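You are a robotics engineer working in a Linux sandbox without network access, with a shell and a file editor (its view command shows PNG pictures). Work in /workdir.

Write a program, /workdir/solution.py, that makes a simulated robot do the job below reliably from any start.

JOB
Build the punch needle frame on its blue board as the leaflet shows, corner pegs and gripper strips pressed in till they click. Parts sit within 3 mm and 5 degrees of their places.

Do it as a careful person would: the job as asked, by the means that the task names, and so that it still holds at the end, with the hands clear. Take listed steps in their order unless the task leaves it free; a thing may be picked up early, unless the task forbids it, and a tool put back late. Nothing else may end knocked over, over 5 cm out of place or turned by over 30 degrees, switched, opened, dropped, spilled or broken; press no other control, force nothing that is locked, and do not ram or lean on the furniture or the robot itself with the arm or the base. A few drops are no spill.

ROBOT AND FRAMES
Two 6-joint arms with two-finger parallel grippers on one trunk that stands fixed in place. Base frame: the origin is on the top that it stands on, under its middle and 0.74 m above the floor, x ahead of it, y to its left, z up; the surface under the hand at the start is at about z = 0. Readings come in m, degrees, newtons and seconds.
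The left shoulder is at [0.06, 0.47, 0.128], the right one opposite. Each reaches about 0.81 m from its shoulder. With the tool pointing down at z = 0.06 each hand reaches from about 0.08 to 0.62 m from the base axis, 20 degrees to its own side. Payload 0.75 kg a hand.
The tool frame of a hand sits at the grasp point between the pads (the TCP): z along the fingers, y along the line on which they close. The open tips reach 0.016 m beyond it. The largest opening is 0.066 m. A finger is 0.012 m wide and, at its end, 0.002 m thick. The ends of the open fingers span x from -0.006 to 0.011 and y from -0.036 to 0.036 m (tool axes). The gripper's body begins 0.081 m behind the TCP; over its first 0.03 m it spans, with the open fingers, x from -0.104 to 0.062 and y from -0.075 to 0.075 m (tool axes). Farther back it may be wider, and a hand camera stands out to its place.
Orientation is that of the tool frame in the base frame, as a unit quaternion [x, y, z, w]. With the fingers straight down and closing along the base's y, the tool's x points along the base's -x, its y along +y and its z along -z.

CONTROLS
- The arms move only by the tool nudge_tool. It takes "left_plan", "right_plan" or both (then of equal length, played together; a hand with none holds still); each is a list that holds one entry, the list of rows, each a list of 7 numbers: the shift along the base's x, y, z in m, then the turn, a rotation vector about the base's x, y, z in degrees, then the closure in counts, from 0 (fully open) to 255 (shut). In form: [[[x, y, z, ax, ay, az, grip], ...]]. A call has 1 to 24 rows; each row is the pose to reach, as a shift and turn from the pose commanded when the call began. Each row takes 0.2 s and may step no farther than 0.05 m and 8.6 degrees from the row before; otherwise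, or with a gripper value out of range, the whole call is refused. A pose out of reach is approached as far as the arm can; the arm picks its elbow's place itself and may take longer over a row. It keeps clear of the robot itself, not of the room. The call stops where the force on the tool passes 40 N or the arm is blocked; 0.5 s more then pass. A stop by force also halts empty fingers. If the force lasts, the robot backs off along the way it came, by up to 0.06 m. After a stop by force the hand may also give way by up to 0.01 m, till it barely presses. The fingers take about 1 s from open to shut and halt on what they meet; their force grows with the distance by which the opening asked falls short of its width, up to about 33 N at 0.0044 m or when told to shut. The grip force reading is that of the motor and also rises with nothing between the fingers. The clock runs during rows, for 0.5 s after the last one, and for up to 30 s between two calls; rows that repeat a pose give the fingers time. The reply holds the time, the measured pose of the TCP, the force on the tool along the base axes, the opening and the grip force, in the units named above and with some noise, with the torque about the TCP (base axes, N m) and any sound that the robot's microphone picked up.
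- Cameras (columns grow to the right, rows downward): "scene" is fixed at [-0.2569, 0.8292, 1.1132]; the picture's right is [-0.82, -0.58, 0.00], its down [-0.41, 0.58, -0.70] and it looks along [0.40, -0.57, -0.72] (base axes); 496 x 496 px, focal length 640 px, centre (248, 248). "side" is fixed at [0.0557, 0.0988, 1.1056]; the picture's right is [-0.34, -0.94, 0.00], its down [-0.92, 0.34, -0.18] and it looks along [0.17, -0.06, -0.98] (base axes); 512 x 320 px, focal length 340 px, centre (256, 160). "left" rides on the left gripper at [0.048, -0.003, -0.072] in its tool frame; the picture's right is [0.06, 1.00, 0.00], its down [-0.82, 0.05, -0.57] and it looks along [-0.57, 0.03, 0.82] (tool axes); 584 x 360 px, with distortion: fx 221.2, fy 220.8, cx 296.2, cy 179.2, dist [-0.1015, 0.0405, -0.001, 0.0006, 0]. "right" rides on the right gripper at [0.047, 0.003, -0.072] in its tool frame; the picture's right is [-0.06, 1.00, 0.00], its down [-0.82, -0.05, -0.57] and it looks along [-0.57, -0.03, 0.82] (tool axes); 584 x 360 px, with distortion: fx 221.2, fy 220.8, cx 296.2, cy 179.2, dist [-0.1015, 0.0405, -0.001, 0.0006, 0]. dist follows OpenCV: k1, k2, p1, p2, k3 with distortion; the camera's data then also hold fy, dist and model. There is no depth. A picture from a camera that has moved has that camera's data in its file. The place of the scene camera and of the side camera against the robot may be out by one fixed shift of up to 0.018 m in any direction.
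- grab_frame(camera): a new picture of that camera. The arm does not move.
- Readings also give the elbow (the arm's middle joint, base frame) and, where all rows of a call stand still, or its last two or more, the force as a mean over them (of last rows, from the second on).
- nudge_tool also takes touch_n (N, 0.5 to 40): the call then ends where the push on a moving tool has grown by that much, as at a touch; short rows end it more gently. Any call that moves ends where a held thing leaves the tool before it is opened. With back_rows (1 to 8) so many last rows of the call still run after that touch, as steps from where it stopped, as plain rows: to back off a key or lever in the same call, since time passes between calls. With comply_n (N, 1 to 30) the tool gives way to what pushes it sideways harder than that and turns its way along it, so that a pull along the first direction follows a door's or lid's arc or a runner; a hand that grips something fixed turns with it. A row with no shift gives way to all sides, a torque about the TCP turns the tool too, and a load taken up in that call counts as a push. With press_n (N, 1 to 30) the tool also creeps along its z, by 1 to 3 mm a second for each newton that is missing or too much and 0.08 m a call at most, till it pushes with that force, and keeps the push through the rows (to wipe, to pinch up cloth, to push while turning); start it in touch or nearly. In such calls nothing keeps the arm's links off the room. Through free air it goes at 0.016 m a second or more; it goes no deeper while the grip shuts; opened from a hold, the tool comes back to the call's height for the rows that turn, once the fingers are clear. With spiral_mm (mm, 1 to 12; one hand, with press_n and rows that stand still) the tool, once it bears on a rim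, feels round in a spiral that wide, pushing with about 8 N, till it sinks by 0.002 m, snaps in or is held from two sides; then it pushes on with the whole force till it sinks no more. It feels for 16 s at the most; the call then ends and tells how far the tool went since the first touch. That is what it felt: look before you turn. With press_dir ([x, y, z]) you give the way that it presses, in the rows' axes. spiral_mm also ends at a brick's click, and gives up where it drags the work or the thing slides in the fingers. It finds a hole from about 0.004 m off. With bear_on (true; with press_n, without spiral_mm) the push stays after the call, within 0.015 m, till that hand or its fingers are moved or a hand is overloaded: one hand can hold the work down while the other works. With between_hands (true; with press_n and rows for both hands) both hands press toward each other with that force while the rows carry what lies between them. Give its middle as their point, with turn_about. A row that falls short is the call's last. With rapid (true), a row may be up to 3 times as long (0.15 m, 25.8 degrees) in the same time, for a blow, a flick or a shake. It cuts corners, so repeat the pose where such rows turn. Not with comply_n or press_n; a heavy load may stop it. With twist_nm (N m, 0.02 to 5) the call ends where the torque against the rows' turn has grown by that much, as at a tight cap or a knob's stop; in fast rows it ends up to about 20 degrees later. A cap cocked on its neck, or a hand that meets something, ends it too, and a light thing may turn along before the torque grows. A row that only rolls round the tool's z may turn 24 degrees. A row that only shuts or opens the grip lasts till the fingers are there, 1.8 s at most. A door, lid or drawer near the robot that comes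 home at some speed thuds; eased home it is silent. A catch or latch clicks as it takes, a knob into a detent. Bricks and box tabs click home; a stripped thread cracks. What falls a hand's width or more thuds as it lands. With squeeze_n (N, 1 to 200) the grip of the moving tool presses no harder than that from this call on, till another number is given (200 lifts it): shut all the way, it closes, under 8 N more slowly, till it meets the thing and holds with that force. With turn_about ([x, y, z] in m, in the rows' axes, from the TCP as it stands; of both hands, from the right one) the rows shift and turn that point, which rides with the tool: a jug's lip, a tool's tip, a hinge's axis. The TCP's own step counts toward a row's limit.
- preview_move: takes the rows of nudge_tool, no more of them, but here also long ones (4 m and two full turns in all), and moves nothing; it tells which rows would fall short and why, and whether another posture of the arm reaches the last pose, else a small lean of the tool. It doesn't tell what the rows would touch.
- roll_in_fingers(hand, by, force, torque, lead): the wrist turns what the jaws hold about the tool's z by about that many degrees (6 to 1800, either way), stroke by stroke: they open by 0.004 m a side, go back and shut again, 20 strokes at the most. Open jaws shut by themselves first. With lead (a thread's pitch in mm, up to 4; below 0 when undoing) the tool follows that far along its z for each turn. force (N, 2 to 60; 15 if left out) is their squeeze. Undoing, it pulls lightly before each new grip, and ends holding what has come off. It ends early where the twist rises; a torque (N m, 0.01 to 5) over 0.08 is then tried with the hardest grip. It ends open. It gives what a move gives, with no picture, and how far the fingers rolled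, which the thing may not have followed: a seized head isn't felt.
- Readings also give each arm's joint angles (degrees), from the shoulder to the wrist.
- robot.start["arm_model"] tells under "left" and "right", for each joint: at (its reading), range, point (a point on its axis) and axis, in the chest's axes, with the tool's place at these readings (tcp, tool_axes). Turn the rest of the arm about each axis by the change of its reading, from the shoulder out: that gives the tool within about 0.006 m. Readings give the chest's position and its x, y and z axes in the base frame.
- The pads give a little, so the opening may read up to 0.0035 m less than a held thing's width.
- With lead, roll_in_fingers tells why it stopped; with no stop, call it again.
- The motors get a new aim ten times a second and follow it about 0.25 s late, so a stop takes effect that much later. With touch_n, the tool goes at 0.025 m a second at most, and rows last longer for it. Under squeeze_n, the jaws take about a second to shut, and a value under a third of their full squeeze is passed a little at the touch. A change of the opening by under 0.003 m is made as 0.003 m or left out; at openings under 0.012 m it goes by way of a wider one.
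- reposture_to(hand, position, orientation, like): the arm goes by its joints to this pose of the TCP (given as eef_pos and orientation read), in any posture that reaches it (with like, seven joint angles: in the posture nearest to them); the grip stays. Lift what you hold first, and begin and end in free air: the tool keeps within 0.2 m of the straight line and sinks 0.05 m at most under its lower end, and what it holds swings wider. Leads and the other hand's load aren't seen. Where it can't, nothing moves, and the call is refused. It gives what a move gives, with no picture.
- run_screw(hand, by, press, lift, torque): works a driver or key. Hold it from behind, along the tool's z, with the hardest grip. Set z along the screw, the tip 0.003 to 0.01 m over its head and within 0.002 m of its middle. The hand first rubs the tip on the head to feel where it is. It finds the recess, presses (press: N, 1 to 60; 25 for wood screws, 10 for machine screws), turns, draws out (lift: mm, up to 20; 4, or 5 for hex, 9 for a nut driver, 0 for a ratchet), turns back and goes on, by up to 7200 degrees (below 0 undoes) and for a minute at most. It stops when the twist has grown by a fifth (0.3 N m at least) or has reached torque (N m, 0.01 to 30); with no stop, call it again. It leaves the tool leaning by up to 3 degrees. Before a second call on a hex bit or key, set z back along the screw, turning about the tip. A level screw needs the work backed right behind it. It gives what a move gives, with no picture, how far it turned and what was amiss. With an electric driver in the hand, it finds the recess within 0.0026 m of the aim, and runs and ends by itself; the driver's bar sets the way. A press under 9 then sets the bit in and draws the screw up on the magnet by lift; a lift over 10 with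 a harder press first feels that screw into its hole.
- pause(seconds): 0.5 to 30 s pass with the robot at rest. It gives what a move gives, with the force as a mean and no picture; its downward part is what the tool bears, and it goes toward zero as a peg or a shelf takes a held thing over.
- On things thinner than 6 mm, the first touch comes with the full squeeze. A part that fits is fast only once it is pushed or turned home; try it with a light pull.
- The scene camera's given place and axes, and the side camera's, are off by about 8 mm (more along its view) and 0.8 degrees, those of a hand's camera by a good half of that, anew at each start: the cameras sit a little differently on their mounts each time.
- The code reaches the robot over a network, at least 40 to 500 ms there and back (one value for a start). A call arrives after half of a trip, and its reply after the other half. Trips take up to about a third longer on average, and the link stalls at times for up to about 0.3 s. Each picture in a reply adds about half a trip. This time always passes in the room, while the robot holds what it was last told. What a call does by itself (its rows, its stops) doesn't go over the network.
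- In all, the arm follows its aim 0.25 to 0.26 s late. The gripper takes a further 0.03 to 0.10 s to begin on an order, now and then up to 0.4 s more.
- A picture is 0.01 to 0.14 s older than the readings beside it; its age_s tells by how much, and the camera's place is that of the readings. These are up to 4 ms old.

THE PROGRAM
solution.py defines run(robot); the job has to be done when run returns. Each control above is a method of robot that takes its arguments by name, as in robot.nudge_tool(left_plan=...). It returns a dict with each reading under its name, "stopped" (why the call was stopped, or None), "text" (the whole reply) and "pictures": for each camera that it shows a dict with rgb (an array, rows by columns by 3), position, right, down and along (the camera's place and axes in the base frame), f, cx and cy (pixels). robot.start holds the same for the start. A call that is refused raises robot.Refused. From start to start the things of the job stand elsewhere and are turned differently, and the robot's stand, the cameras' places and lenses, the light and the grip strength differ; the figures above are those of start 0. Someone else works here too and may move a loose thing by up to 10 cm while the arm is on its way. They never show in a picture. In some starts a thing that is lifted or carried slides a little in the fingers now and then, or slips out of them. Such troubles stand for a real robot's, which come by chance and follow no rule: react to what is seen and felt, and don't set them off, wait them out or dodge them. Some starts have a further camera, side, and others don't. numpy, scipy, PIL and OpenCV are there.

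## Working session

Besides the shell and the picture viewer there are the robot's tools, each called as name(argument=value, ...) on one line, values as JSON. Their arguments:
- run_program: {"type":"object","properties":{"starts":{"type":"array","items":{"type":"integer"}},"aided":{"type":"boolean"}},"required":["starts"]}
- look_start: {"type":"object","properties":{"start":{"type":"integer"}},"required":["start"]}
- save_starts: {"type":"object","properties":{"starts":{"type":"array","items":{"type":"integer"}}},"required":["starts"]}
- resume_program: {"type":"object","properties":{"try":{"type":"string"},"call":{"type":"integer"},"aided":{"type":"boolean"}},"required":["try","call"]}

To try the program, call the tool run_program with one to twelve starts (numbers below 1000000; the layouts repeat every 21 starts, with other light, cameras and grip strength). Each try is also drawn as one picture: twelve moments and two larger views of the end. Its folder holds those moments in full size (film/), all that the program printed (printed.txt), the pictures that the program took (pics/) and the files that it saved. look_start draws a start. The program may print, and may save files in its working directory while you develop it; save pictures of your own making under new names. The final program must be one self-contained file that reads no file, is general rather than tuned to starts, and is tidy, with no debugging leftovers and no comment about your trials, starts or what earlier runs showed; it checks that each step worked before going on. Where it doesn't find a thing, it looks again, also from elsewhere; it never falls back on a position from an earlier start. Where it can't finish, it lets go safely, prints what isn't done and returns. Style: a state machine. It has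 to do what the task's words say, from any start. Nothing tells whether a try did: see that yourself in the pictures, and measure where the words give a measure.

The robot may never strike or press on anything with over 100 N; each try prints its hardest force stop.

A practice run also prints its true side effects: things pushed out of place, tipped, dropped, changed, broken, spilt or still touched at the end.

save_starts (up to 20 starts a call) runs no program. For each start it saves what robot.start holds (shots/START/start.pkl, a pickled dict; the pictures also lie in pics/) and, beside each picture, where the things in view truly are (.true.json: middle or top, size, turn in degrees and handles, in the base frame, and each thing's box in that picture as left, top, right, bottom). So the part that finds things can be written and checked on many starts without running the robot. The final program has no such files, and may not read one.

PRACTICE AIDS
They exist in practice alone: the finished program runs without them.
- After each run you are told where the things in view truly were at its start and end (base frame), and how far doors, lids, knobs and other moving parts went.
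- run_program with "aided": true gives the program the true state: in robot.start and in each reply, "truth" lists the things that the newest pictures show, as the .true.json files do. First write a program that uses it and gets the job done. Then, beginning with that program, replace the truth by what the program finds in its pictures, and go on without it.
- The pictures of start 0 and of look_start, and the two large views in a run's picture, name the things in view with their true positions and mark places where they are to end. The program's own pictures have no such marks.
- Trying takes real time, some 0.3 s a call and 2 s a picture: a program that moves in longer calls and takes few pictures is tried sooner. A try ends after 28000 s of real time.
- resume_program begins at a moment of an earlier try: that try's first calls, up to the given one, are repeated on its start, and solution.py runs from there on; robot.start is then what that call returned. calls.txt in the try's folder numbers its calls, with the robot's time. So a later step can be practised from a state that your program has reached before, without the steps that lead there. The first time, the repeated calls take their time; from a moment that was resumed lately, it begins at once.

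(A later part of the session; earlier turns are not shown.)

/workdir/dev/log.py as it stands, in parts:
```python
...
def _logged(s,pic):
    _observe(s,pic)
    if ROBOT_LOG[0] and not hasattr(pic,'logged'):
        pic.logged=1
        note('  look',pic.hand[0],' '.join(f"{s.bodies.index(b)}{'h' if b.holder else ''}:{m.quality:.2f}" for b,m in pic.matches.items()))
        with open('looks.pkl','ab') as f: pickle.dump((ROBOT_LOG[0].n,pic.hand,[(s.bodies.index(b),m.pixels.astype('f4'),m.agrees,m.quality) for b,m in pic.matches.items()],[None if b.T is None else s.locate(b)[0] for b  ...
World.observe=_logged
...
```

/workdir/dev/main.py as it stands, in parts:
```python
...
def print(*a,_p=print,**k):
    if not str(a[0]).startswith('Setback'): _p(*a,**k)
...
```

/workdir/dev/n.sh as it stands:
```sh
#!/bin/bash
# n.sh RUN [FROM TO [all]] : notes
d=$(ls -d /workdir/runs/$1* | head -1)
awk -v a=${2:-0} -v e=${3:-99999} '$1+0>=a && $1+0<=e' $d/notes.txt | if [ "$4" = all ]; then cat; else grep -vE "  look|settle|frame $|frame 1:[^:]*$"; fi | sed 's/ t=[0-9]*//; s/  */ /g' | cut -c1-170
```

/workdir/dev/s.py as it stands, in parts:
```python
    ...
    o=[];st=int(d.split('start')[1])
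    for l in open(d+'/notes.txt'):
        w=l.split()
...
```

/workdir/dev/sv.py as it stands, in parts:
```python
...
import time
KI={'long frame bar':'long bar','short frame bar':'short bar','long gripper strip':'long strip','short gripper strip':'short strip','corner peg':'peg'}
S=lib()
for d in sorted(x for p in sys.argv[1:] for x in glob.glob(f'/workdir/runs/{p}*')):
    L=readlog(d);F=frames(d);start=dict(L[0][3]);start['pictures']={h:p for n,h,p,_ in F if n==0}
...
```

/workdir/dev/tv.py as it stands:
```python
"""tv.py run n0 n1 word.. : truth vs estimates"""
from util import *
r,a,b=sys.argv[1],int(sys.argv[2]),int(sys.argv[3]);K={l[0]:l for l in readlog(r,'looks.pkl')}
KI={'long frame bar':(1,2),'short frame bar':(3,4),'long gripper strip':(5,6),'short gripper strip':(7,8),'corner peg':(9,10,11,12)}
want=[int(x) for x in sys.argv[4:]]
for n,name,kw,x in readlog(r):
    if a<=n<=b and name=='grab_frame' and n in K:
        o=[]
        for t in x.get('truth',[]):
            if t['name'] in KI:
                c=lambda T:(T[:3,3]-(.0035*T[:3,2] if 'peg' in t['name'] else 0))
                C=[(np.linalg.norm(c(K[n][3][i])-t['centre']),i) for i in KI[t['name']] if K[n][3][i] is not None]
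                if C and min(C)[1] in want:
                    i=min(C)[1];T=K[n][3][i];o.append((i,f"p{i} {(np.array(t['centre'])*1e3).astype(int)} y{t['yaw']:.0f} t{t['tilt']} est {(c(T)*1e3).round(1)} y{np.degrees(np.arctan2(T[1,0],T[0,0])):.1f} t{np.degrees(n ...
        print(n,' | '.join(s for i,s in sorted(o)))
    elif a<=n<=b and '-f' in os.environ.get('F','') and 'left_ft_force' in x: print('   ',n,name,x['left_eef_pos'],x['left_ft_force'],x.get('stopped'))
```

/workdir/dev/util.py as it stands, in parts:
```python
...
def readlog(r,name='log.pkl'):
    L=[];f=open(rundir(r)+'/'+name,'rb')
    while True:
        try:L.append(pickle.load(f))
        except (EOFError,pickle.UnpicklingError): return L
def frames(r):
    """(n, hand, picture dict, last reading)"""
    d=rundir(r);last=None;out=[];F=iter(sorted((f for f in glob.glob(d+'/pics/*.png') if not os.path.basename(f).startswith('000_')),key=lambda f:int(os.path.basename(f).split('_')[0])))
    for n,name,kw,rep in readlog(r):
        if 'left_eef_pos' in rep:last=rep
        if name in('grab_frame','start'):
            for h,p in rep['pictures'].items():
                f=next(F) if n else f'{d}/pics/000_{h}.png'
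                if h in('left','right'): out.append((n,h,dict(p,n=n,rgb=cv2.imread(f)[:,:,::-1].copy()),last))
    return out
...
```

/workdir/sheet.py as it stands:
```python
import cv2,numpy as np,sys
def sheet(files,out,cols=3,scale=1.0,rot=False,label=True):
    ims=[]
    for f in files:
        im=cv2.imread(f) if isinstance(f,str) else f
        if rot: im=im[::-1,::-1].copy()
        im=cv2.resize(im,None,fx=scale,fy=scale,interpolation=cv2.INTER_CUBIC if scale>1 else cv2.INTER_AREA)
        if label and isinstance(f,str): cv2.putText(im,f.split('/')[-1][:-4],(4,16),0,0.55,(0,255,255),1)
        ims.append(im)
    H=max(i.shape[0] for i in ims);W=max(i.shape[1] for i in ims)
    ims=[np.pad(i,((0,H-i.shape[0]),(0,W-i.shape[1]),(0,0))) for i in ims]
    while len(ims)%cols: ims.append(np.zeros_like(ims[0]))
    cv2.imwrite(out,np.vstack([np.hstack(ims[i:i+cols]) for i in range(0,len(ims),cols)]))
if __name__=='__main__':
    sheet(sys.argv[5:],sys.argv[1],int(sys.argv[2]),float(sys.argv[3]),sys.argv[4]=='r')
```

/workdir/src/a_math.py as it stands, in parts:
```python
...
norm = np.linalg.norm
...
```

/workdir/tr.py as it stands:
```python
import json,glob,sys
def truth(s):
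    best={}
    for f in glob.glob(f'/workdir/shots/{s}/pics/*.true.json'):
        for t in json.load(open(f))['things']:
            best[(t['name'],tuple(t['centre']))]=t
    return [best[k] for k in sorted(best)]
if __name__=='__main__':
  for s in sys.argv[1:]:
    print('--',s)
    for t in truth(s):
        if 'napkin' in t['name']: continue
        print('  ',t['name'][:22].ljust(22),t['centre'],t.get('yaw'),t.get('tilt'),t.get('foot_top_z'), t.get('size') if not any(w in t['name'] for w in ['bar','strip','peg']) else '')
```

```bash
cd /workdir/dev; export OMP_NUM_THREADS=1; cat > st.py <<'E'
"""st.py RUNS: strips against their grooves, truly and as thought, at lower/gauge/press"""
from util import *
KI={'long gripper strip':('long frame bar',(5,6),(1,2)),'short gripper strip':('short frame bar',(7,8),(3,4))}
for d in sorted(x for p in sys.argv[1:] for x in glob.glob(f'/workdir/runs/{p}*')):
    K={l[0]:l for l in readlog(d,'looks.pkl')};L={n:x for n,name,kw,x in readlog(d) if name=='grab_frame'};N=[l.split() for l in open(d+'/notes.txt')];p=None;print(d[-3:])
    for w in N:
        if len(w)<3 or not w[0].isdigit(): continue
        if w[1]=='FIT': p=int(w[3][1:]) if 5<=int(w[3][1:])<=8 else None;p and print(' ',w[0],'FIT',p)
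        if p and w[1]=='push': print('      push',' '.join(w[2:])[:90])
        if p and w[1] in('lower','GAUGE','PRESS'):
            n=min((k for k in L if k>int(w[0])),default=None)
            if n not in K or K[n][3][p] is None: continue
            T=K[n][3][p];name='long gripper strip' if p<7 else 'short gripper strip';bar,_,bs=KI[name];tr=L[n].get('truth',[])
            near=lambda nm:min((t for t in tr if t['name']==nm),key=lambda t:np.linalg.norm(T[:3,3]-t['centre']),default=None)
            s,b=near(name),near(bar);B=min((K[n][3][i] for i in bs),key=lambda B:np.linalg.norm(B[:3,3]-T[:3,3]))
            if s and b: print('   ',w[0],w[1][:5],'true',(np.subtract(s['centre'],b['centre'])@B[:3,:3]*1e3-[0,0,15]).round(0),'t',s['tilt'],'y%.0f'%((s['yaw']-b['yaw']+90)%180-90),'est',((T[:3,3]-B[:3,3])@B[:3,:3]*1e3-[0,0,13.75]).round(1),'t%.1f'%np.degrees(np.arccos(min(1,T[2,2]))))
E
python3 st.py 036_start127 036_start130 036_start131 036_start132 036_start133
```

```text
127
  636 FIT 6
    655 lower true [ 0. -1.  1.] t 1 y0 est [ 0.5 -0.4  0.4] t0.9
      push False -0.3/15/2 -0.2/16/0 0.3/3/2 drift [ 0.2 -0.5]
    665 GAUGE true [ 0. -1.  1.] t 0 y0 est [-1.6  0.5  2.7] t0.7
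  681 FIT 6
    702 lower true [ 1. -0.  1.] t 0 y1 est [ 1.7 -0.   2.5] t0.6
    720 lower true [ 0. -0.  1.] t 0 y0 est [1.2 0.2 2.7] t0.7
    731 lower true [-4. -2.  3.] t 1 y1 est [-2.7 -1.5  4.5] t0.3
    738 GAUGE true [-4. -1.  2.] t 2 y1 est [-3.9 -1.1  2.1] t2.7
  754 FIT 6
    779 lower true [ 0. -0.  2.] t 1 y1 est [-0.5 -0.1  2.4] t0.7
      push False -0.2/6/2 -0.5/14/1 0.2/1/2 drift [ 0.6 -0.2]
    789 GAUGE true [ 0. -0.  1.] t 0 y1 est [-0.2 -0.4  1.8] t3.3
    792 PRESS true [ 0. -0.  1.] t 0 y1 est [-0.4 -0.4  1.7] t3.4
      push True -0.6/13/1 -0.2/16/1 0.0/19/0 -0.3/21/2 -0.8/23/2 0.1/3/0 drift [-0.4 0.5]
  830 FIT 5
    851 lower true [ 7. -1.  2.] t 2 y0 est [-2.5 -0.7  0.7] t3.0
      push False 0.3/-1/9 -0.2/4/2 7.1/-2/12 drift [0.8 4.1]
    861 GAUGE true [12. -1.  2.] t 2 y0 est [-1.5 -0.2  2. ] t0.0
  916 FIT 5
    931 lower true [-1. -0.  1.] t 0 y0 est [ 4.5 -0.1 -0.2] t2.7
      push False -0.2/14/1 -0.1/18/2 0.1/1/0 drift [ 0. -0.2]
    941 GAUGE true [ 0. -0.  1.] t 0 y0 est [2.  0.2 1.9] t2.0
  960 FIT 5
    984 lower true [ 0. -0.  1.] t 0 y0 est [ 1.5 -0.2  2.1] t0.8
      push False -0.1/17/1 0.0/19/1 0.3/1/1 drift [ 0.1 -0.7]
    994 GAUGE true [ 0. -0.  1.] t 0 y0 est [0.8 0.7 2.9] t2.7
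  1010 FIT 5
    1034 lower true [-1.  1.  4.] t 3 y1 est [-3.1 -0.1  1.1] t3.0
      push False -1.9/4/1 -0.7/7/2 -0.6/18/1 0.2/2/2 drift [ 0.7 -1.3]
    1045 GAUGE true [ 0. -0.  1.] t 0 y0 est [-0.2 -0.2  1.7] t2.5
    1048 PRESS true [ 0. -0.  1.] t 0 y0 est [-0.1 -0.4  1.8] t2.5
      push True -1.9/7/3 -0.1/10/1 -0.2/18/0 0.0/20/2 -0.9/24/1 0.2/-0/1 drift [-0.5 0.5]
  1136 FIT 7
    1158 lower true [ 0. -0.  1.] t 1 y0 est [-0.8  0.2  1.5] t1.3
      push False -0.1/9/5 -0.9/18/2 0.5/3/3 drift [ 0. -0.2]
    1168 GAUGE true [ 0. -0.  1.] t 0 y0 est [0.1 0.3 1.6] t0.3
    1173 PRESS true [ 0. -0.  1.] t 0 y0 est [0.2 0.3 1.4] t0.6
      push True -1.0/14/0 -0.1/21/2 -0.1/21/3 -1.0/26/1 0.2/4/2 drift [0.4 0.2]
  1209 FIT 8
    1223 lower true [2. 0. 2.] t 2 y0 est [1.1 0.2 2.1] t1.1
      push False -0.2/15/7 0.0/13/4 0.0/4/4 drift [0.3 0.2]
    1233 GAUGE true [-1.  0.  1.] t 0 y1 est [-0.3 -0.1  2. ] t1.7
    1238 PRESS true [-1.  0.  1.] t 0 y1 est [-0.4  0.1  2. ] t1.7
      push True -1.1/7/3 -0.1/14/1 -0.1/20/1 -0.1/20/2 -0.8/27/3 0.0/4/5 drift [ 0.6 -0.9]
130
  1128 FIT 5
    1152 lower true [-0. -1.  1.] t 1 y1 est [-2.5 -0.1  1.4] t3.2
      push False 0.0/7/2 0.0/11/3 0.0/0/2 drift [ 0.3 -0.8]
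    1162 GAUGE true [-0. -1.  1.] t 0 y0 est [ 0.5 -0.3  2. ] t2.9
  1182 FIT 5
    1206 lower true [0. 1. 1.] t 2 y-1 est [1.3 0.2 3.8] t1.3
    1221 lower true [-1. -0.  1.] t 0 y0 est [-6.4  0.1  2.6] t2.6
    1241 lower true [ 1. -0.  2.] t 2 y0 est [-3.3 -0.2  2.6] t0.9
    1248 GAUGE true [ 0. -0.  1.] t 0 y0 est [ 0.1 -0.3  1.7] t3.1
    1251 PRESS true [ 0. -0.  1.] t 0 y0 est [ 0.3 -0.4  1.6] t3.0
      push True -0.3/13/1 -0.3/18/2 -0.1/21/1 -0.7/23/3 0.2/0/3 drift [-0.2 -0.5]
  1326 FIT 6
    1349 lower true [ 1. -0.  1.] t 0 y0 est [ 0.5 -0.3  1.7] t0.3
      push False -0.3/13/1 -0.1/14/1 0.3/0/2 drift [ 0. -0.1]
    1359 GAUGE true [ 1. -0.  1.] t 0 y0 est [ 0.4 -0.3  1.6] t2.1
    1362 PRESS true [ 1. -0.  1.] t 0 y0 est [ 0.3 -0.4  1.7] t2.3
      push True -0.5/8/1 -0.2/15/4 0.0/17/2 -0.1/21/1 -0.9/27/1 0.3/2/4 drift [ 0.4 -0.6]
  1407 FIT 8
    1430 lower true [ 0. -0.  1.] t 1 y0 est [ 0.4 -0.3  1.2] t1.2
      push False -0.5/14/4 -0.3/22/2 0.4/2/3 drift [ 0.8 -0.6]
    1440 GAUGE true [ 0. -0.  1.] t 0 y0 est [-0.3  0.2  1.4] t0.3
    1443 PRESS true [ 0. -0.  1.] t 0 y0 est [-0.2  0.3  1.4] t0.8
      push True -0.4/19/3 -0.2/26/4 -0.5/0/5 drift [0.3 0.1]
  1481 FIT 7
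    1504 lower true [-1. -1.  2.] t 1 y0 est [-1.1 -0.6  1. ] t1.7
      push False -0.3/12/14 -0.1/15/16 1.0/-0/13 drift [0.4 1. ]
    1514 GAUGE true [-0.  0.  1.] t 0 y0 est [-0.2 -0.3  1.4] t0.2
    1519 PRESS true [-0.  0.  1.] t 0 y0 est [-0.2 -0.1  1.3] t1.6
      push True 0.0/9/0 -0.1/17/1 0.2/20/0 -1.1/24/3 0.4/-2/3 drift [-0.7 -0.1]
131
  1319 FIT 5
    1344 lower true [-0.  0.  1.] t 1 y0 est [2.6 0.4 2.5] t1.7
      push False -0.2/10/3 -0.2/15/8 0.0/6/13 drift [-0.3 0.3]
    1354 GAUGE true [-1.  0.  1.] t 0 y0 est [-0.3  0.4  1.9] t3.3
    1359 PRESS true [-1.  0.  1.] t 0 y0 est [-0.3  0.4  1.5] t2.2
      push True -0.8/9/0 -0.4/21/1 -0.6/22/3 0.4/-1/3 drift [-0. 0.]
  1394 FIT 6
  1438 FIT 6
    1463 lower true [ 0. -0.  2.] t 1 y1 est [ 1.9 -0.1  0.5] t0.6
      push False -1.1/6/4 -0.7/18/3 0.6/5/4 drift [ 0.2 -0.9]
    1473 GAUGE true [ 0. -0.  1.] t 0 y0 est [-1.4  0.7  2.5] t1.0
  1491 FIT 6
    1515 lower true [6. 1. 2.] t 2 y1 est [7.8 1.1 2.4] t2.0
      push False -0.3/16/2 -0.1/17/2 0.4/1/1 drift [ 0.5 -0.2]
    1525 GAUGE true [6. 1. 2.] t 2 y1 est [5.8 0.3 2.5] t2.7
  1541 FIT 6
    1557 lower true [-5. -2.  3.] t 1 y0 est [ 3.  -1.3  5.4] t3.4
    1569 lower true [-6. -1.  3.] t 1 y0 est [-1.3 -1.4  4.9] t0.5
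    1583 lower true [-6. -1.  2.] t 2 y0 est [-0.8 -1.   3.9] t0.1
    1590 GAUGE true [-6. -1.  2.] t 2 y0 est [-5.9 -0.8  2.3] t3.0
  1608 FIT 6
    1625 lower true [ 0. -0.  1.] t 0 y0 est [-0.4 -0.1  3.2] t0.3
    1638 lower true [ 0. -0.  1.] t 0 y1 est [0.5 0.2 2.6] t1.0
    1649 lower true [-2. -1.  3.] t 1 y0 est [ 3.  -0.8  3.9] t2.9
    1656 GAUGE true [ 0. -0.  1.] t 0 y0 est [ 0.1 -0.3  1.4] t2.1
    1660 PRESS true [ 0. -0.  1.] t 0 y0 est [ 0.1 -0.2  1.3] t1.5
      push True -2.2/5/2 -0.1/10/1 -0.3/14/2 -0.2/20/4 -0.2/24/1 0.9/-1/3 drift [ 0.8 -0.5]
  1706 FIT 8
    1730 lower true [ 0. -1.  1.] t 0 y0 est [ 1.  -0.3  1. ] t1.0
      push False 0.0/11/1 -0.4/17/1 0.4/3/1 drift [ 0.3 -0.4]
    1740 GAUGE true [-0.  0.  1.] t 0 y0 est [-0.3  0.2  1.9] t2.2
    1744 PRESS true [-0.  0.  1.] t 0 y0 est [-0.2  0.3  1.9] t2.1
      push True -1.3/8/1 -0.3/18/1 -0.1/19/1 -0.1/22/2 -0.8/30/3 0.5/-2/5 drift [0.1 0.2]
  1812 FIT 7
    1835 lower true [ 0. -0.  2.] t 2 y0 est [-0.  -0.2  1.6] t1.6
      push False -0.5/8/2 -1.0/16/1 0.4/-1/2 drift [ 0.4 -0.5]
    1845 GAUGE true [ 0. -0.  1.] t 0 y0 est [-0.1 -0.   1.5] t0.9
    1848 PRESS true [ 0. -0.  1.] t 0 y0 est [-0.  -0.1  1.3] t1.4
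      push True -1.1/3/1 -1.0/20/3 -0.9/21/3 0.4/4/3 drift [ 1.2 -0.7]
132
  755 FIT 5
    779 lower true [ 1. -0.  2.] t 0 y1 est [-0.7 -0.1  0.4] t1.1
      push False -0.4/5/12 -0.1/10/17 0.6/-1/3 drift [-0.1 1.4]
    789 GAUGE true [ 1. -0.  1.] t 0 y1 est [0.3 0.  1.7] t2.9
    794 PRESS true [ 1. -0.  1.] t 0 y1 est [ 0.3 -0.1  1.3] t1.8
      push True -0.7/7/2 -0.3/18/2 -0.1/21/0 -1.0/26/1 0.3/1/2 drift [ 0.1 -0.8]
  829 FIT 6
    852 lower true [ 0. -0.  2.] t 0 y0 est [-1.7  0.3  1.4] t0.2
      push False -0.3/7/1 -0.4/12/1 0.2/-1/4 drift [0.3 0.2]
    862 GAUGE true [ 0. -0.  1.] t 0 y0 est [0.2 0.  1.9] t3.6
    866 PRESS true [ 0. -0.  1.] t 0 y0 est [ 0.2 -0.1  1.5] t2.6
      push True -0.3/12/0 -0.1/17/3 0.0/18/0 -0.1/22/0 -0.8/28/3 0.5/-2/4 drift [-0.5 -0.3]
  911 FIT 8
    926 lower true [-1. -3.  4.] t 1 y0 est [-1.7 -2.4  4.5] t0.5
    941 lower true [-0.  0.  1.] t 0 y0 est [-0.5 -0.2  1.5] t0.7
      push False -0.4/12/6 0.1/10/4 0.8/-1/5 drift [-0.2 -0.4]
    951 GAUGE true [1. 0. 1.] t 0 y0 est [ 0.1 -0.2  1.6] t0.8
    956 PRESS true [1. 0. 1.] t 0 y0 est [ 0.2 -0.   1.4] t1.5
      push True -2.6/5/0 -0.2/8/3 -0.3/16/2 -0.3/21/4 -1.0/18/1 0.3/3/0 drift [-0.1 0.7]
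  1136 FIT 7
    1160 lower true [2. 1. 7.] t 90 y0 est [ 0.6 -0.   1.2] t2.9
      push False -2.0/6/2 -1.6/5/2 -0.7/5/2 -0.6/-2/0 drift [0.7 0.5]
    1171 GAUGE true [-0. -0. -0.] t 90 y0 est [-0.1 -0.8  1.9] t8.5
  1193 FIT 7
    1216 lower true [-0. -1. -0.] t 92 y0 est [ 0.5 -0.7  2.6] t1.0
    1233 lower true [ 1. -1. -0.] t 92 y0 est [ 1.3 -0.8  1.3] t1.1
      push False -0.3/9/1 -0.4/18/1 0.2/4/2 drift [ 0.8 -0.8]
    1243 GAUGE true [-0. -0. -0.] t 90 y0 est [-0.2  0.2  1.7] t4.3
    1248 PRESS true [-0. -0. -0.] t 90 y0 est [-0.1  0.5  2.2] t3.6
      push False -2.0/8/1 -0.2/11/2 -0.2/15/3 0.0/22/1 -0.1/25/1 -0.1/29/2 -0.1/34/1 0.8/2/0 0.1/-1/4
    1270 GAUGE true [-0. -0. -0.] t 90 y0 est [-0.7  0.9  2.2] t3.3
    1273 PRESS true [-0. -0. -0.] t 90 y0 est [-0.7  0.8  2.2] t3.3
      push False -2.7/6/1 -0.3/12/6 -0.2/22/4 -0.1/28/3 0.0/26/5 -0.2/32/3 0.0/36/2 1.4/8/2 0.1/-1/1 
    1295 GAUGE true [-1. -0. -0.] t 90 y0 est [-0.7  0.6  2.2] t4.6
  1314 FIT 7
    1339 lower true [-1.  2.  3.] t 88 y0 est [0.1 1.5 5.4] t0.3
    1355 lower true [-2.  2.  4.] t 88 y0 est [-1.2  1.4  5.7] t0.6
    1369 lower true [-1.  2.  4.] t 89 y0 est [-0.7  1.1  5.5] t0.4
    1376 GAUGE true [-1.  1.  4.] t 84 y0 est [-1.1  0.3  5.2] t6.0
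  1465 FIT 7
    1483 lower true [-0. -0.  2.] t 2 y0 est [0.  0.3 1.1] t1.7
      push True -1.0/12/3 -1.2/16/3 0.0/-1/4 drift [0.3 0.2]
133
  707 FIT 6
    732 lower true [ 0. -0.  1.] t 1 y0 est [1.6 0.3 0.4] t0.9
      push False -0.1/8/1 -0.3/17/3 0.5/2/1 drift [-0.1 -0.2]
    742 GAUGE true [ 0. -0.  1.] t 0 y0 est [0.4 0.1 1.5] t1.2
    745 PRESS true [ 0. -0.  1.] t 0 y0 est [0.1 0.1 1.5] t1.6
      push True -2.4/10/4 -0.1/13/2 0.0/15/3 -0.1/19/6 -0.4/22/4 -0.5/22/1 0.6/1/2 drift [-0.7 0.9]
  783 FIT 5
    806 lower true [-3.  1.  4.] t 1 y0 est [-1.   1.1  4. ] t0.8
    824 lower true [-4.  1.  3.] t 1 y0 est [5.9 0.4 3.3] t3.7
    835 lower true [-8.  1.  2.] t 2 y0 est [2.4 0.5 3.3] t4.5
    842 GAUGE true [-7.  1.  2.] t 2 y0 est [3.7 0.2 2.2] t1.5
  864 FIT 5
    882 lower true [-0.  0.  1.] t 0 y0 est [ 0.1 -0.1  1.7] t0.6
      push False -0.1/16/2 -0.1/18/2 0.3/3/2 drift [ 0.2 -0.8]
    892 GAUGE true [1. 1. 1.] t 0 y0 est [0.3 0.  2. ] t2.3
    895 PRESS true [1. 1. 1.] t 0 y0 est [0.1 0.1 1.6] t1.9
      push True -2.2/6/1 -0.2/14/3 -0.1/20/2 -0.1/23/2 -0.8/23/2 0.4/-1/3 drift [0.1 0.5]
  939 FIT 7
    963 lower true [1. 0. 1.] t 0 y0 est [0.3 0.1 1.5] t0.8
      push False -0.5/12/7 -0.1/14/2 0.3/3/7 drift [0.4 0.3]
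    973 GAUGE true [1. 0. 1.] t 0 y0 est [ 0.4 -0.4  1.7] t0.8
    978 PRESS true [1. 0. 1.] t 0 y0 est [ 0.2 -0.4  1.8] t0.8
      push True -1.4/5/3 0.0/18/2 -0.1/20/1 -0.1/20/2 -1.1/22/5 0.4/-0/4 drift [ 1.3 -1.7]
  1045 FIT 8
    1070 lower true [ 2. -2.  4.] t 0 y0 est [ 2.9 -1.9  3.6] t0.5
    1081 lower true [0. 1. 2.] t 1 y0 est [0.9 0.1 1.3] t1.1
      push False -0.5/15/2 0.0/18/1 0.5/3/1 drift [ 0.5 -0.4]
    1091 GAUGE true [0. 0. 1.] t 0 y0 est [0.1 0.3 2.1] t2.2
    1094 PRESS true [0. 0. 1.] t 0 y0 est [0.1 0.5 1.8] t2.1
      push True -2.4/8/1 -0.2/14/4 -0.2/22/5 -0.7/25/3 0.5/4/1 drift [ 1.2 -0.2]
```

```bash
cd /workdir/dev; export OMP_NUM_THREADS=1; python3 tv.py 036_start127 812 861 5 | cut -c1-250;  ./n.sh 036_start127 812 861 all | grep -v settle; python3 lk.py 036_start127 830 836 845 -s 1.5; grep -n "def beam_grasps" -A22 ../src/g_plan.py
```

```text
812 p5 [ 276 -140   15] y-90 t0 est [ 280.2 -140.6   13.9] y90.0 t0.2
817 p5 [ 276 -140   15] y-90 t0 est [ 280.2 -140.7   13.9] y90.0 t0.2
821 p5 [ 276 -140   15] y-90 t0 est [ 280.2 -140.7   13.9] y90.1 t0.2
830 p5 [ 275 -140   69] y-90 t0 est [ 278.8 -140.    68.2] y89.8 t1.3
833 p5 [215  90  68] y-90 t1 est [219.6  87.5  65.8] y90.3 t1.4
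836 p5 [214 143  77] y-90 t1 est [218.3 139.5  75.2] y90.4 t0.8
839 p5 [214 143  43] y-90 t1 est [218.3 135.9  40.9] y90.3 t4.7
853 p5 [215 147  37] y-90 t2 est [219.3 137.5  34.4] y90.0 t3.0
861 p5 [215 152  37] y-90 t2 est [219.1 138.1  43.4] y89.6 t4.4
812 look l 2:0.96 1:0.60 6:1.00 4:0.98 3:0.88 9:0.88 11:0.95 12:0.93 10:1.00
812 frame 1:[1.4 0.7 0.1] 9:[0. 0.2 0.2]C
812 PICK p5 [right c3.7 o32 g[-12. 0. 0.8] at]
817 look r 0:1.00 8:0.97 5:0.98 4:0.87 11:0.90 2:0.93 9:0.94 6:0.90 3:0.66 12:0.60 10:0.85 1:0.89
821 look r 0:0.94 8:1.00 5:1.00 4:0.93 2:0.86 6:0.72 3:0.57 12:1.00 10:1.00 1:0.81
827 take w12.2 [ 0.6 0. -0.5 0. -0. 0. ] (10)
830 look r 0:1.00 8:0.94 5h:0.99 3:0.54
830 frame 1:[1.6 0.8 0.1]
830 FIT s8 p5 [right c3.1 o32 g[-11.6 -0.1 0.2] at[0.22 0.14 0.04]]
833 look r 5h:0.89 0:1.00 4:0.91 2:0.95 6:0.89 1:0.96 10:0.61
836 look r 0:1.00 2:1.00 1:1.00 6:0.93 3:0.97 5h:0.88
839 look r 0:1.00 2:1.00 1:1.00 10:0.37 5h:0.86
851 lower [[1.1, -0.1, -1.1], [0.9, -0.1, -5.9]] F[1. 6. 9.] (2)
853 look r 0:1.00 2:1.00 1:0.96 10:0.43 5h:0.88
853 insert True (17)
856 push False 0.3/-1/9 -0.2/4/2 7.1/-2/12 drift [0.8 4.1]
861 look r 0:1.00 1:1.00 2:0.99 6:1.00 3:0.98 10:0.86 5:0.92
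861 GAUGE s8
48:def beam_grasps(part, up, at_end=False):
49-    """Grasps across a bar or a strip from the face `up`. A short strip is best held with both its ends in view."""
50-    length, width, height = abs(up[:3, :3].T @ part.shape.high)
51-    depth, fuss = (0.015, 40) if "bar" in part.kind else (0.005, 70)
52-    best = np.array((0.042, -0.042) if at_end else 0.012 * (part.kind == "short strip"))
53-    return [Grasp(up @ flat(0, 0, 0, flip) @ tips_at((-offset, 0, height - depth), turn(Y * pitch * DEG) @ DOWN), 2 * width,
54-                  abs(offset - best).min() * fuss + abs(pitch) / 20)
55-            for offset in np.array([-60, -42, -24, -12, 0, 12, 24, 42, 60]) / 1000 if abs(offset) < length - 0.012
56-            for flip in (0, np.pi) for pitch in (0, 15, -15, 30, -30)]
57-
58-
59-PEG_LYING = pose(R=turn(Y * np.pi / 2))
60-PEG_DEPTHS = ((0.0048, 0.0), (0.0028, 1.5))
61-
62-
63-def shank_grasps():
64-    """Grasps of a lying peg by its shank, with its head free on the camera's side."""
65-    return [Grasp(inverse(PEG_LYING) @ pose(R=turn(X * roll * DEG)) @ tips_at((-0.010, 0, -depth), turn(Z * np.pi) @ DOWN),
66-                  2 * SHANK_RADIUS, abs(roll) / 25 + cost) for roll in (0, 10, -10, 20, -20) for depth, cost in PEG_DEPTHS]
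67-
68-
69-def lying_peg_grasps():
70-    """Any grasps of a lying peg: across its head, across its shank or from end to end."""
```

View /workdir/v/a.png

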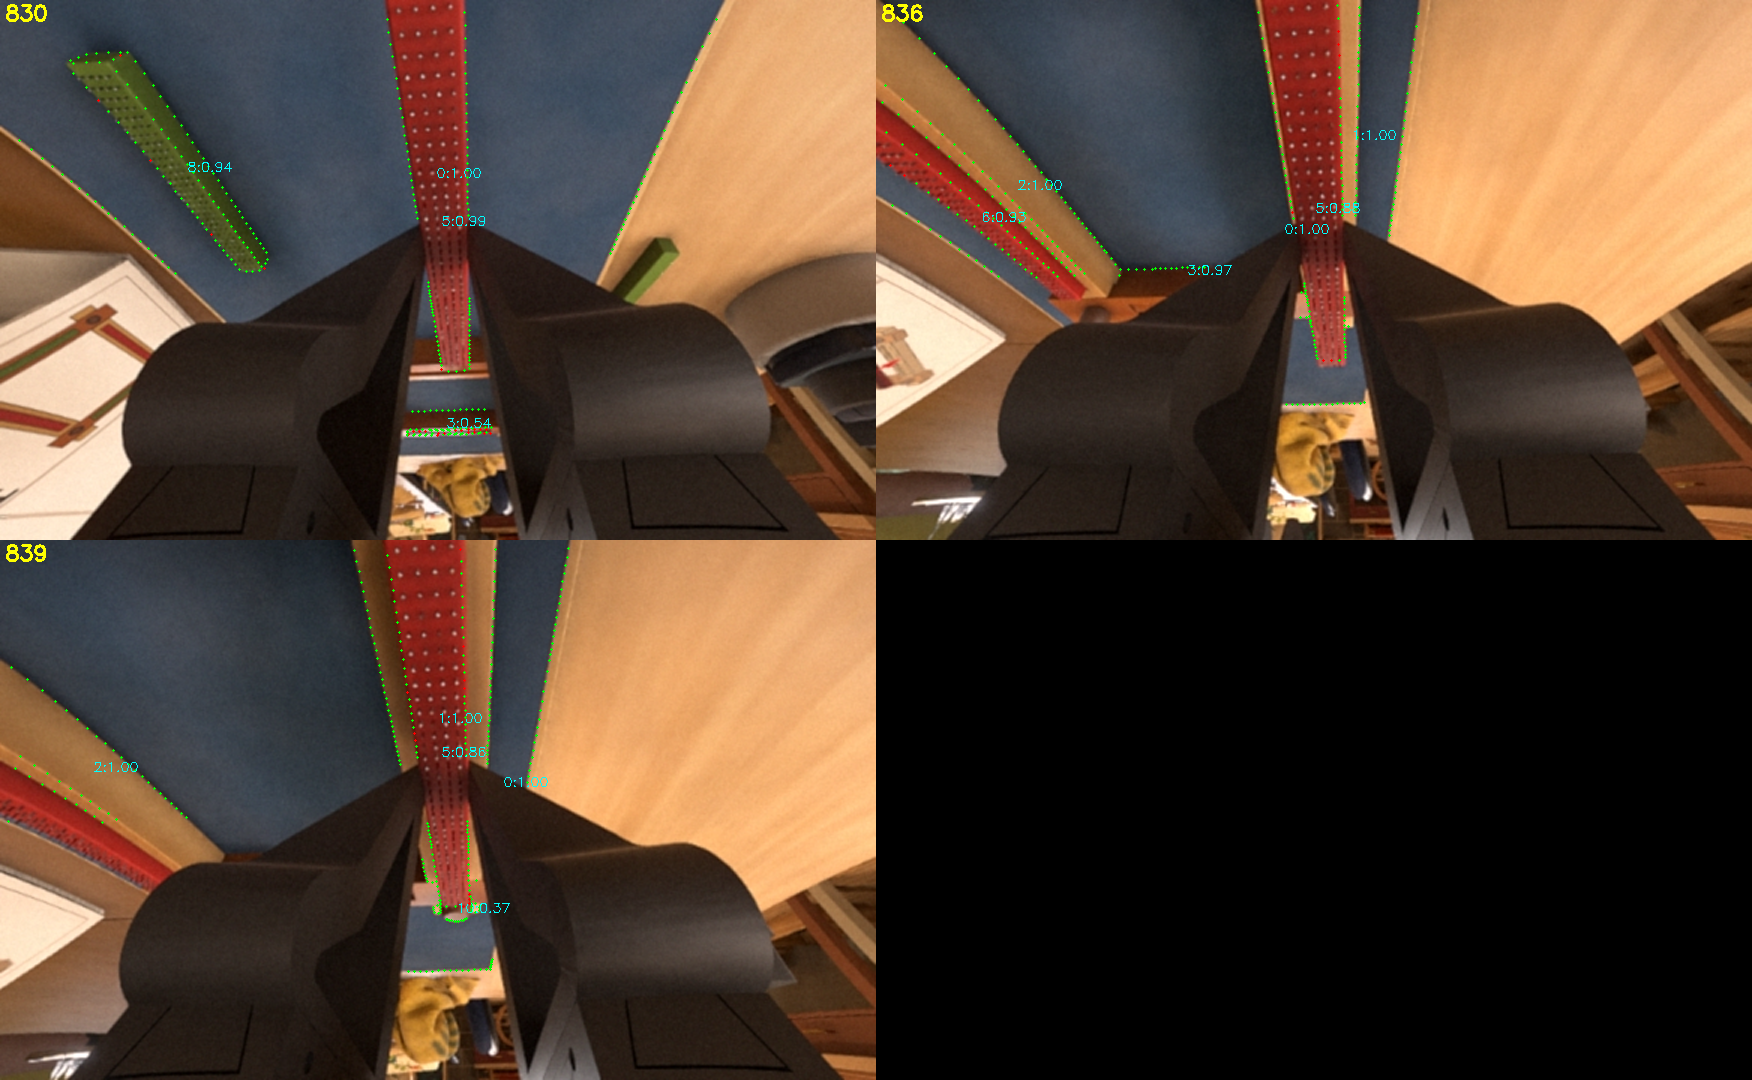

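```bash
cd /workdir/dev; export OMP_NUM_THREADS=1; ./n.sh 036_start132 975 1136 all | grep -v "settle\|frame"| cut -c1-130; python3 tv.py 036_start132 975 1136 7 | cut -c1-250; python3 lk.py 036_start132 1003 1012 1019 1026 1031 1035 -s 1.0
```

```text
975 ! nudge_tool snap 
976 push True -2.6/5/0 -0.2/8/3 -0.3/16/2 -0.3/21/4 -1.0/18/1 0.3/3/0 drift [-0.1 0.7]
980 look l 0:1.00 1:0.98 2:0.96 5:0.90 6:0.99 3:0.86 8:0.94 4:0.96 12:0.89 9:0.97 11:1.00 10:0.94
980 PICK p7 [right c6.9 o32 g[42. -0. -0.8] at]
985 look r 0:1.00 3:0.94 12:0.85 2:0.97 8:0.89 6:0.26 7:0.91
989 look r 0:0.99 7:0.92
997 take w12.4 [ 0.6 0. 0.2 -0. 0.1 -0. ] (12)
1000 look r 0:1.00 7h:0.79
1000 HAND_OVER p7 [left c0.4 o28 g[12. -2. -0.] at[ 0.29 -0.07 0.08]]
1004 look r 0:1.00 3:1.00 12:0.94 8:0.96 2:0.96 7h:0.87 6:0.80 4:0.99 10:0.93
1010 look l 0:0.94 3:1.00 7h:0.89 8:1.00
1014 look l 0:0.94 7h:0.57
1023 take w12.7 [-1.4 0. -0.2 0. -0.6 0. ] (13)
1027 look r 0:1.00 3:0.99 12:0.94 8:0.83 2:0.71 6:0.89 7h:0.92
1029 look l 0:0.95 7h:0.66
1031 HAND_OVER p7 [right c2.1 o30 g[-24. 0. 0.8] at[ 0.24 -0.07 0.1 ]]
1035 look l 7h:0.63 0:0.96
1035 SETBACK the short strip is not where it was
1035 RECOVER
1040 look l 0:0.94 7h:0.73
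1040 HAND_OVER p7 [right c1.7 o30 g[-24. 0. 0.8] at[0.34 0. 0.1 ]]
1043 look l 0:0.98 3:1.00 8:0.97 7h:0.83
1049 look r 7h:0.46 0:1.00 3:0.94 9:1.00 12:1.00 8:0.89 2:0.98 1:0.75 6:0.97 5:0.01 4:0.74 10:1.00
1049 SETBACK the short strip is not where it was
1049 RECOVER
1056 look l 0:0.96 3:1.00 8:1.00 7h:0.94
1056 HAND_OVER p7 [right c1.5 o30 g[-24. 0. 0.8] at[0.34 0. 0.1 ]]
1061 look l 0:0.97 3:1.00 8:1.00 7h:0.84
1067 look r 7h:0.28 0:1.00 3:0.96 8:0.91 9:1.00 12:0.95 2:0.99 1:0.34 6:0.95 5:0.00 4:0.77 10:1.00
1067 SETBACK the short strip is not where it was
1067 RECOVER
1074 look l 0:0.98 3:1.00 8:0.97 7h:0.93
1074 HAND_OVER p7 [right c1.5 o30 g[-24. 0. 0.8] at[0.34 0. 0.1 ]]
1079 look l 0:0.96 3:1.00 8:0.97 7h:0.90
1085 look r 7h:0.83 0:1.00 3:0.88 8:0.88 9:1.00 12:0.95 2:0.99 1:0.87 6:0.97 4:0.68 10:1.00
1089 look r 0:0.94 3:0.87 8:0.86 9:1.00 12:1.00 2:0.98 6:0.96 7h:0.78 4:0.92 10:0.88
1096 take w12.7 [ 1. 0. 0.1 0. -0. 0. ] (11)
1100 look l 0:1.00 3:0.99 8:0.98 7h:0.67
1102 look r 0:1.00 3:0.91 7h:0.76 12:0.95 2:0.98 6:0.91 4:0.94 10:0.88 11:1.00
1104 SET_DOWN p7 [right c6.1 o32 g[-23.1 -0.2 2.1] at[ 0.26 -0.03 0.01]]
1109 look r 7h:0.85 0:1.00 3:0.87 9:0.90 1:0.99 5:0.87
1116 look r 3:0.94 0:1.00 8:0.90 9:0.91 12:0.97 2:0.95 1:0.99 5:0.95 7:0.88
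1116 PICK p7 [left c0.6 o32 g[-12. 0. 0.8] at]
1122 look l 3:0.93 0:1.00 8:0.90 9:0.92 12:0.97 1:0.96 2:0.98 5:1.00 7:0.91
1126 look l 3:0.88 0:1.00 9:0.90 7:0.84 1:1.00 2:0.95
1133 take w12.4 [0.7 0. 2.4 0. 0.3 0. ] (11)
1136 look l 3:0.91 0:1.00 9:0.91 1:0.97 5:0.97 7h:0.86
1136 FIT s10 p7 [left c0.3 o32 g[-11.3 -0.1 2.6] at[0.3 0.24 0.04]]
980 p7 [ 473 -276    7] y-88 t90 est [ 476.1 -274.3    8.2] y91.8 t174.9
985 p7 [ 473 -276    7] y-88 t90 est [ 476.  -274.1    8.3] y91.8 t175.0
989 p7 [ 473 -276    7] y-88 t90 est [ 475.9 -274.2    8.4] y91.8 t175.1
1000 p7 [ 475 -276   72] y-88 t89 est [ 478.6 -274.4   72.4] y92.2 t175.7
1004 p7 [289 -70  81] y179 t130 est [291.8 -68.6  82.1] y-0.6 t135.2
1010 p7 [288 -70  82] y179 t130 est [290.4 -68.5  81.1] y0.7 t131.5
1014 p7 [288 -70  83] y179 t131 est [290.5 -68.8  81.7] y0.7 t131.4
1027 p7 [287 -70  83] y179 t132 est [290.1 -68.6  83.3] y-0.8 t131.2
1029 p7 [287 -70  83] y179 t132 est [290.1 -68.8  83.3] y-0.9 t131.4
1035 p7 [237 -74  95] y27 t138 est [240.2 -73.5  94.9] y-153.6 t47.1
1040 p7 [237 -74  93] y26 t138 est [238.4 -70.7  96. ] y-156.4 t48.5
1043 p7 [337  -3  94] y2 t139 est [340.4   1.5  96.5] y178.2 t47.8
1049 p7 [338  -4  94] y2 t138 est [341.7   0.9  96.5] y178.1 t47.7
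1056 p7 [338  -4  93] y2 t138 est [342.3   2.   97.2] y176.4 t48.0
1061 p7 [335  -4  95] y1 t138 est [339.1   2.   99.5] y176.1 t47.4
1067 p7 [334  -4  97] y1 t137 est [338.6   1.9 101.7] y176.1 t47.2
1074 p7 [334  -4  99] y1 t137 est [338.3   1.7 103. ] y176.2 t47.5
1079 p7 [336  -7  95] y2 t137 est [340.2  -1.1  99.2] y176.7 t47.7
1085 p7 [336  -8  95] y1 t137 est [338.4  -6.8  95.4] y-178.1 t47.6
1089 p7 [336  -8  95] y1 t137 est [338.4  -7.1  95.3] y-178.4 t47.4
1100 p7 [336  -8  96] y2 t136 est [338.5  -6.2  94.5] y-178.6 t47.3
1102 p7 [336  -8  96] y2 t136 est [338.   -6.2  95. ] y-178.3 t46.9
1109 p7 [252 -32  46] y180 t92 est [255.  -30.8  44.3] y-0.1 t0.3
1116 p7 [252 -32  15] y179 t90 est [255.3 -31.1  13.9] y-0.3 t0.1
1122 p7 [252 -32  15] y179 t90 est [255.1 -31.1  14. ] y-0.3 t0.1
1126 p7 [252 -32  15] y179 t90 est [255.1 -31.1  14. ] y-0.3 t0.1
1136 p7 [253 -34  70] y-180 t90 est [255.1 -33.3  69.4] y0.2 t1.7
```

View /workdir/v/a.png

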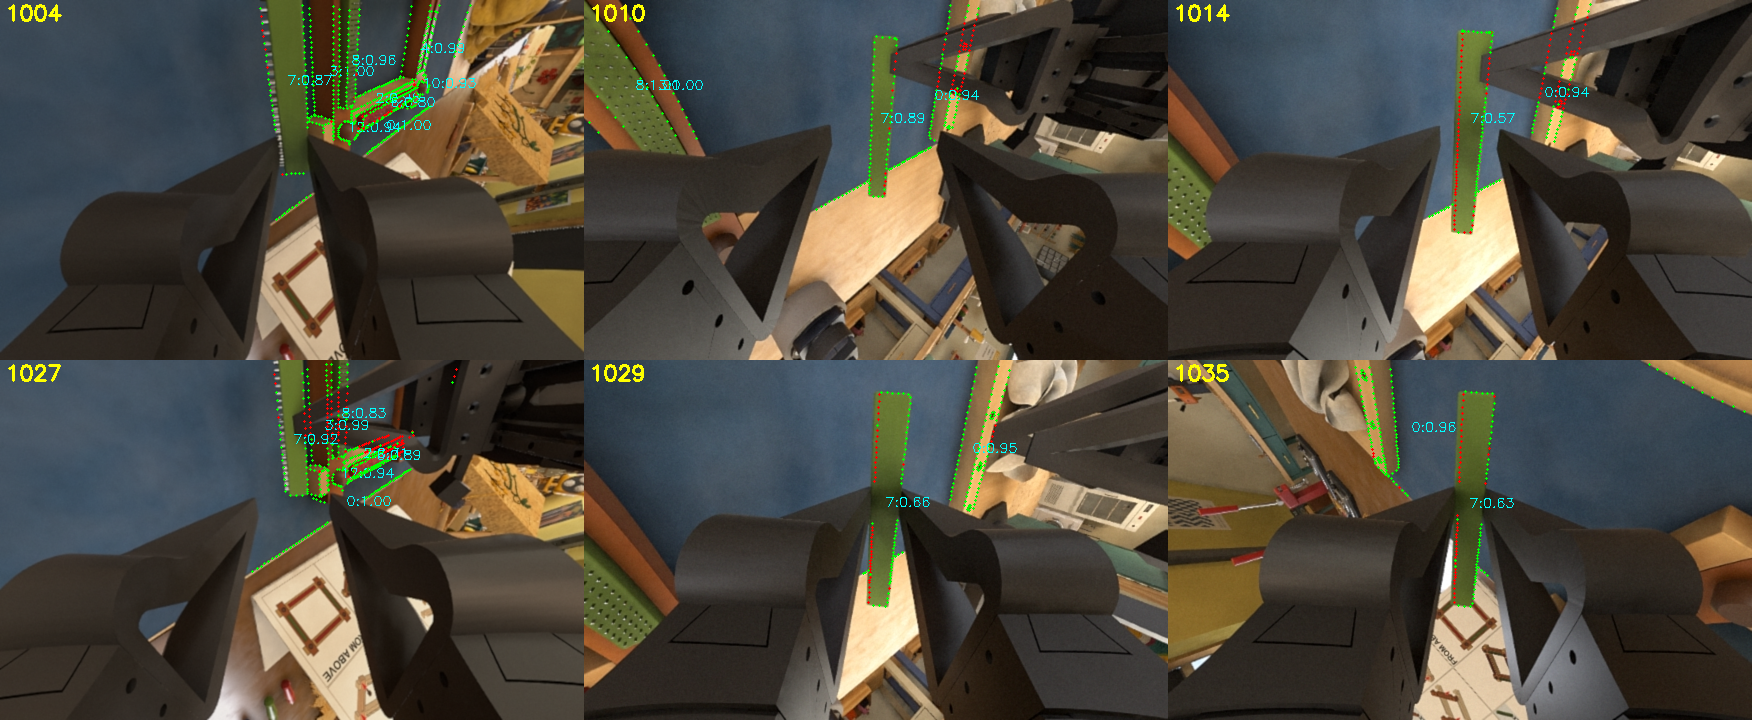

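```bash
cd /workdir/dev; export OMP_NUM_THREADS=1; grep -h -A7 EXAMINE ../runs/036_start132/notes.txt | grep "EXAM\|ribb" | tr '\n' ';' | sed 's/  */ /g; s/ribbing //g; s/ (0)//g' ; echo; grep -h ribbing ../runs/03[56]*/notes.txt | awk '{printf "%s ",$3; if(NR%4==0) printf "| "}'; ./n.sh 036_start132 870 900 all | cut -c1-120
```

```text
728 EXAMINE p5 t=1047;733 16.2;733 0.0;733 0.0;733 0.9;733 EXAMINE p6 t=1058;736 20.5;736 0.0;736 0.0;736 0.8;885 EXAMINE p7 t=1257;889 0.6;889 0.0;889 0.0;889 1.3;893 0.5;893 EXAMINE p8 t=1274;897 21.7;897 0.0;897 0.0;897 0.8;1381 EXAMINE p7 t=1956;1384 0.8;1384 0.0;1384 0.0;1384 18.5;
11.1 0.0 0.0 2.7 | 12.8 0.0 0.0 1.8 | 19.1 0.0 0.0 1.2 | 25.2 0.0 0.0 0.9 | 16.7 0.0 0.0 0.9 | 22.4 0.0 0.0 0.7 | 0.4 0.0 0.0 1.9 | 0.8 0.0 0.0 0.0 | 20.2 0.0 0.0 0.9 | 14.1 0.0 0.0 1.7 | 4.7 0.0 0.0 1.1 | 37.0 0.0 0.0 0.0 | 18.3 0.0 0.0 1.4 | 12.2 0.0 0.0 0.5 | 30.7 0.0 0.0 0.7 | 25.9 0.0 0.0 0.8 | 17.3 0.0 0.0 0.6 | 30.6 0.0 0.0 0.7 | 10.5 0.0 0.0 1.4 | 13.1 0.0 0.0 1.3 | 18.4 0.0 0.0 1.4 | 1.2 0.0 0.0 39.0 | 13.8 0.0 0.0 1.0 | 21.6 0.0 0.0 0.9 | 21.4 0.0 0.0 0.7 | 24.0 0.0 0.0 0.7 | 21.9 0.0 0.0 1.0 | 30.1 0.0 0.0 0.9 | 21.0 0.0 0.0 0.6 | 28.8 0.0 0.0 0.7 | 26.0 0.0 0.0 0.7 | 30.5 0.0 0.0 0.6 | 23.1 0.0 0.0 0.5 | 23.9 0.0 0.0 0.6 | 24.4 0.0 0.0 1.0 | 16.2 0.0 0.0 0.9 | 20.5 0.0 0.0 0.8 | 0.6 0.0 0.0 1.3 | 0.5 0.0 0.0 0.0 | 21.7 0.0 0.0 0.8 | 0.8 0.0 0.0 18.5 | 25.0 0.0 0.0 0.9 | 22.9 0.0 0.0 1.3 | 32.8 0.0 0.0 0.7 | 29.7 0.0 0.0 0.8 | 6.9 0.0 0.0 1.7 | 39.3 0.0 0.0 1.1 | 26.6 0.0 0.0 2.0 | 14.2 2.7 0.0 0.0 | 874 look l 3:0.79 12:0.93 2:0.95 6:0.97 4:0.87 10:0.97
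875 settle 0.57 (0)
880 ! nudge_tool snap 
881 push True -0.3/12/0 -0.1/17/3 0.0/18/0 -0.1/22/0 -0.8/28/3 0.5/-2/4 drift [-0.5 -0.3]
885 look l 0:1.00 2:0.97 6:0.94 3:0.85 4:0.91 12:0.89 10:0.90
885 frame 1:[0.6 0.4 0.2] 9:[0. 0.1 0.2]C
885 EXAMINE p7
889 look r 0:1.00 7:0.80
889 ribbing 0.6 (0)
889 ribbing 0.0 (0)
889 ribbing 0.0 (0)
889 ribbing 1.3 (0)
893 look r 0:1.00 8:0.97 3:0.75 12:0.65 2:0.91 7:0.81 9:1.00 6:0.14 4:0.86 1:0.73 5:0.78
893 ribbing 0.5 (0)
893 ribbing 0.0 (0)
893 ribbing 0.0 (0)
893 ribbing 0.0 (0)
893 frame 1:[1. 0.6 0.1]
893 EXAMINE p8
897 look r 0:0.91 8:0.98 3:0.98 2:1.00 7:0.92
897 ribbing 21.7 (0)
897 ribbing 0.0 (0)
897 ribbing 0.0 (0)
897 ribbing 0.8 (0)
897 frame 1:[1. 0.6 0.1]
897 PICK p8 [right c2.0 o32 g[-12. 0. 0.8] at]
```

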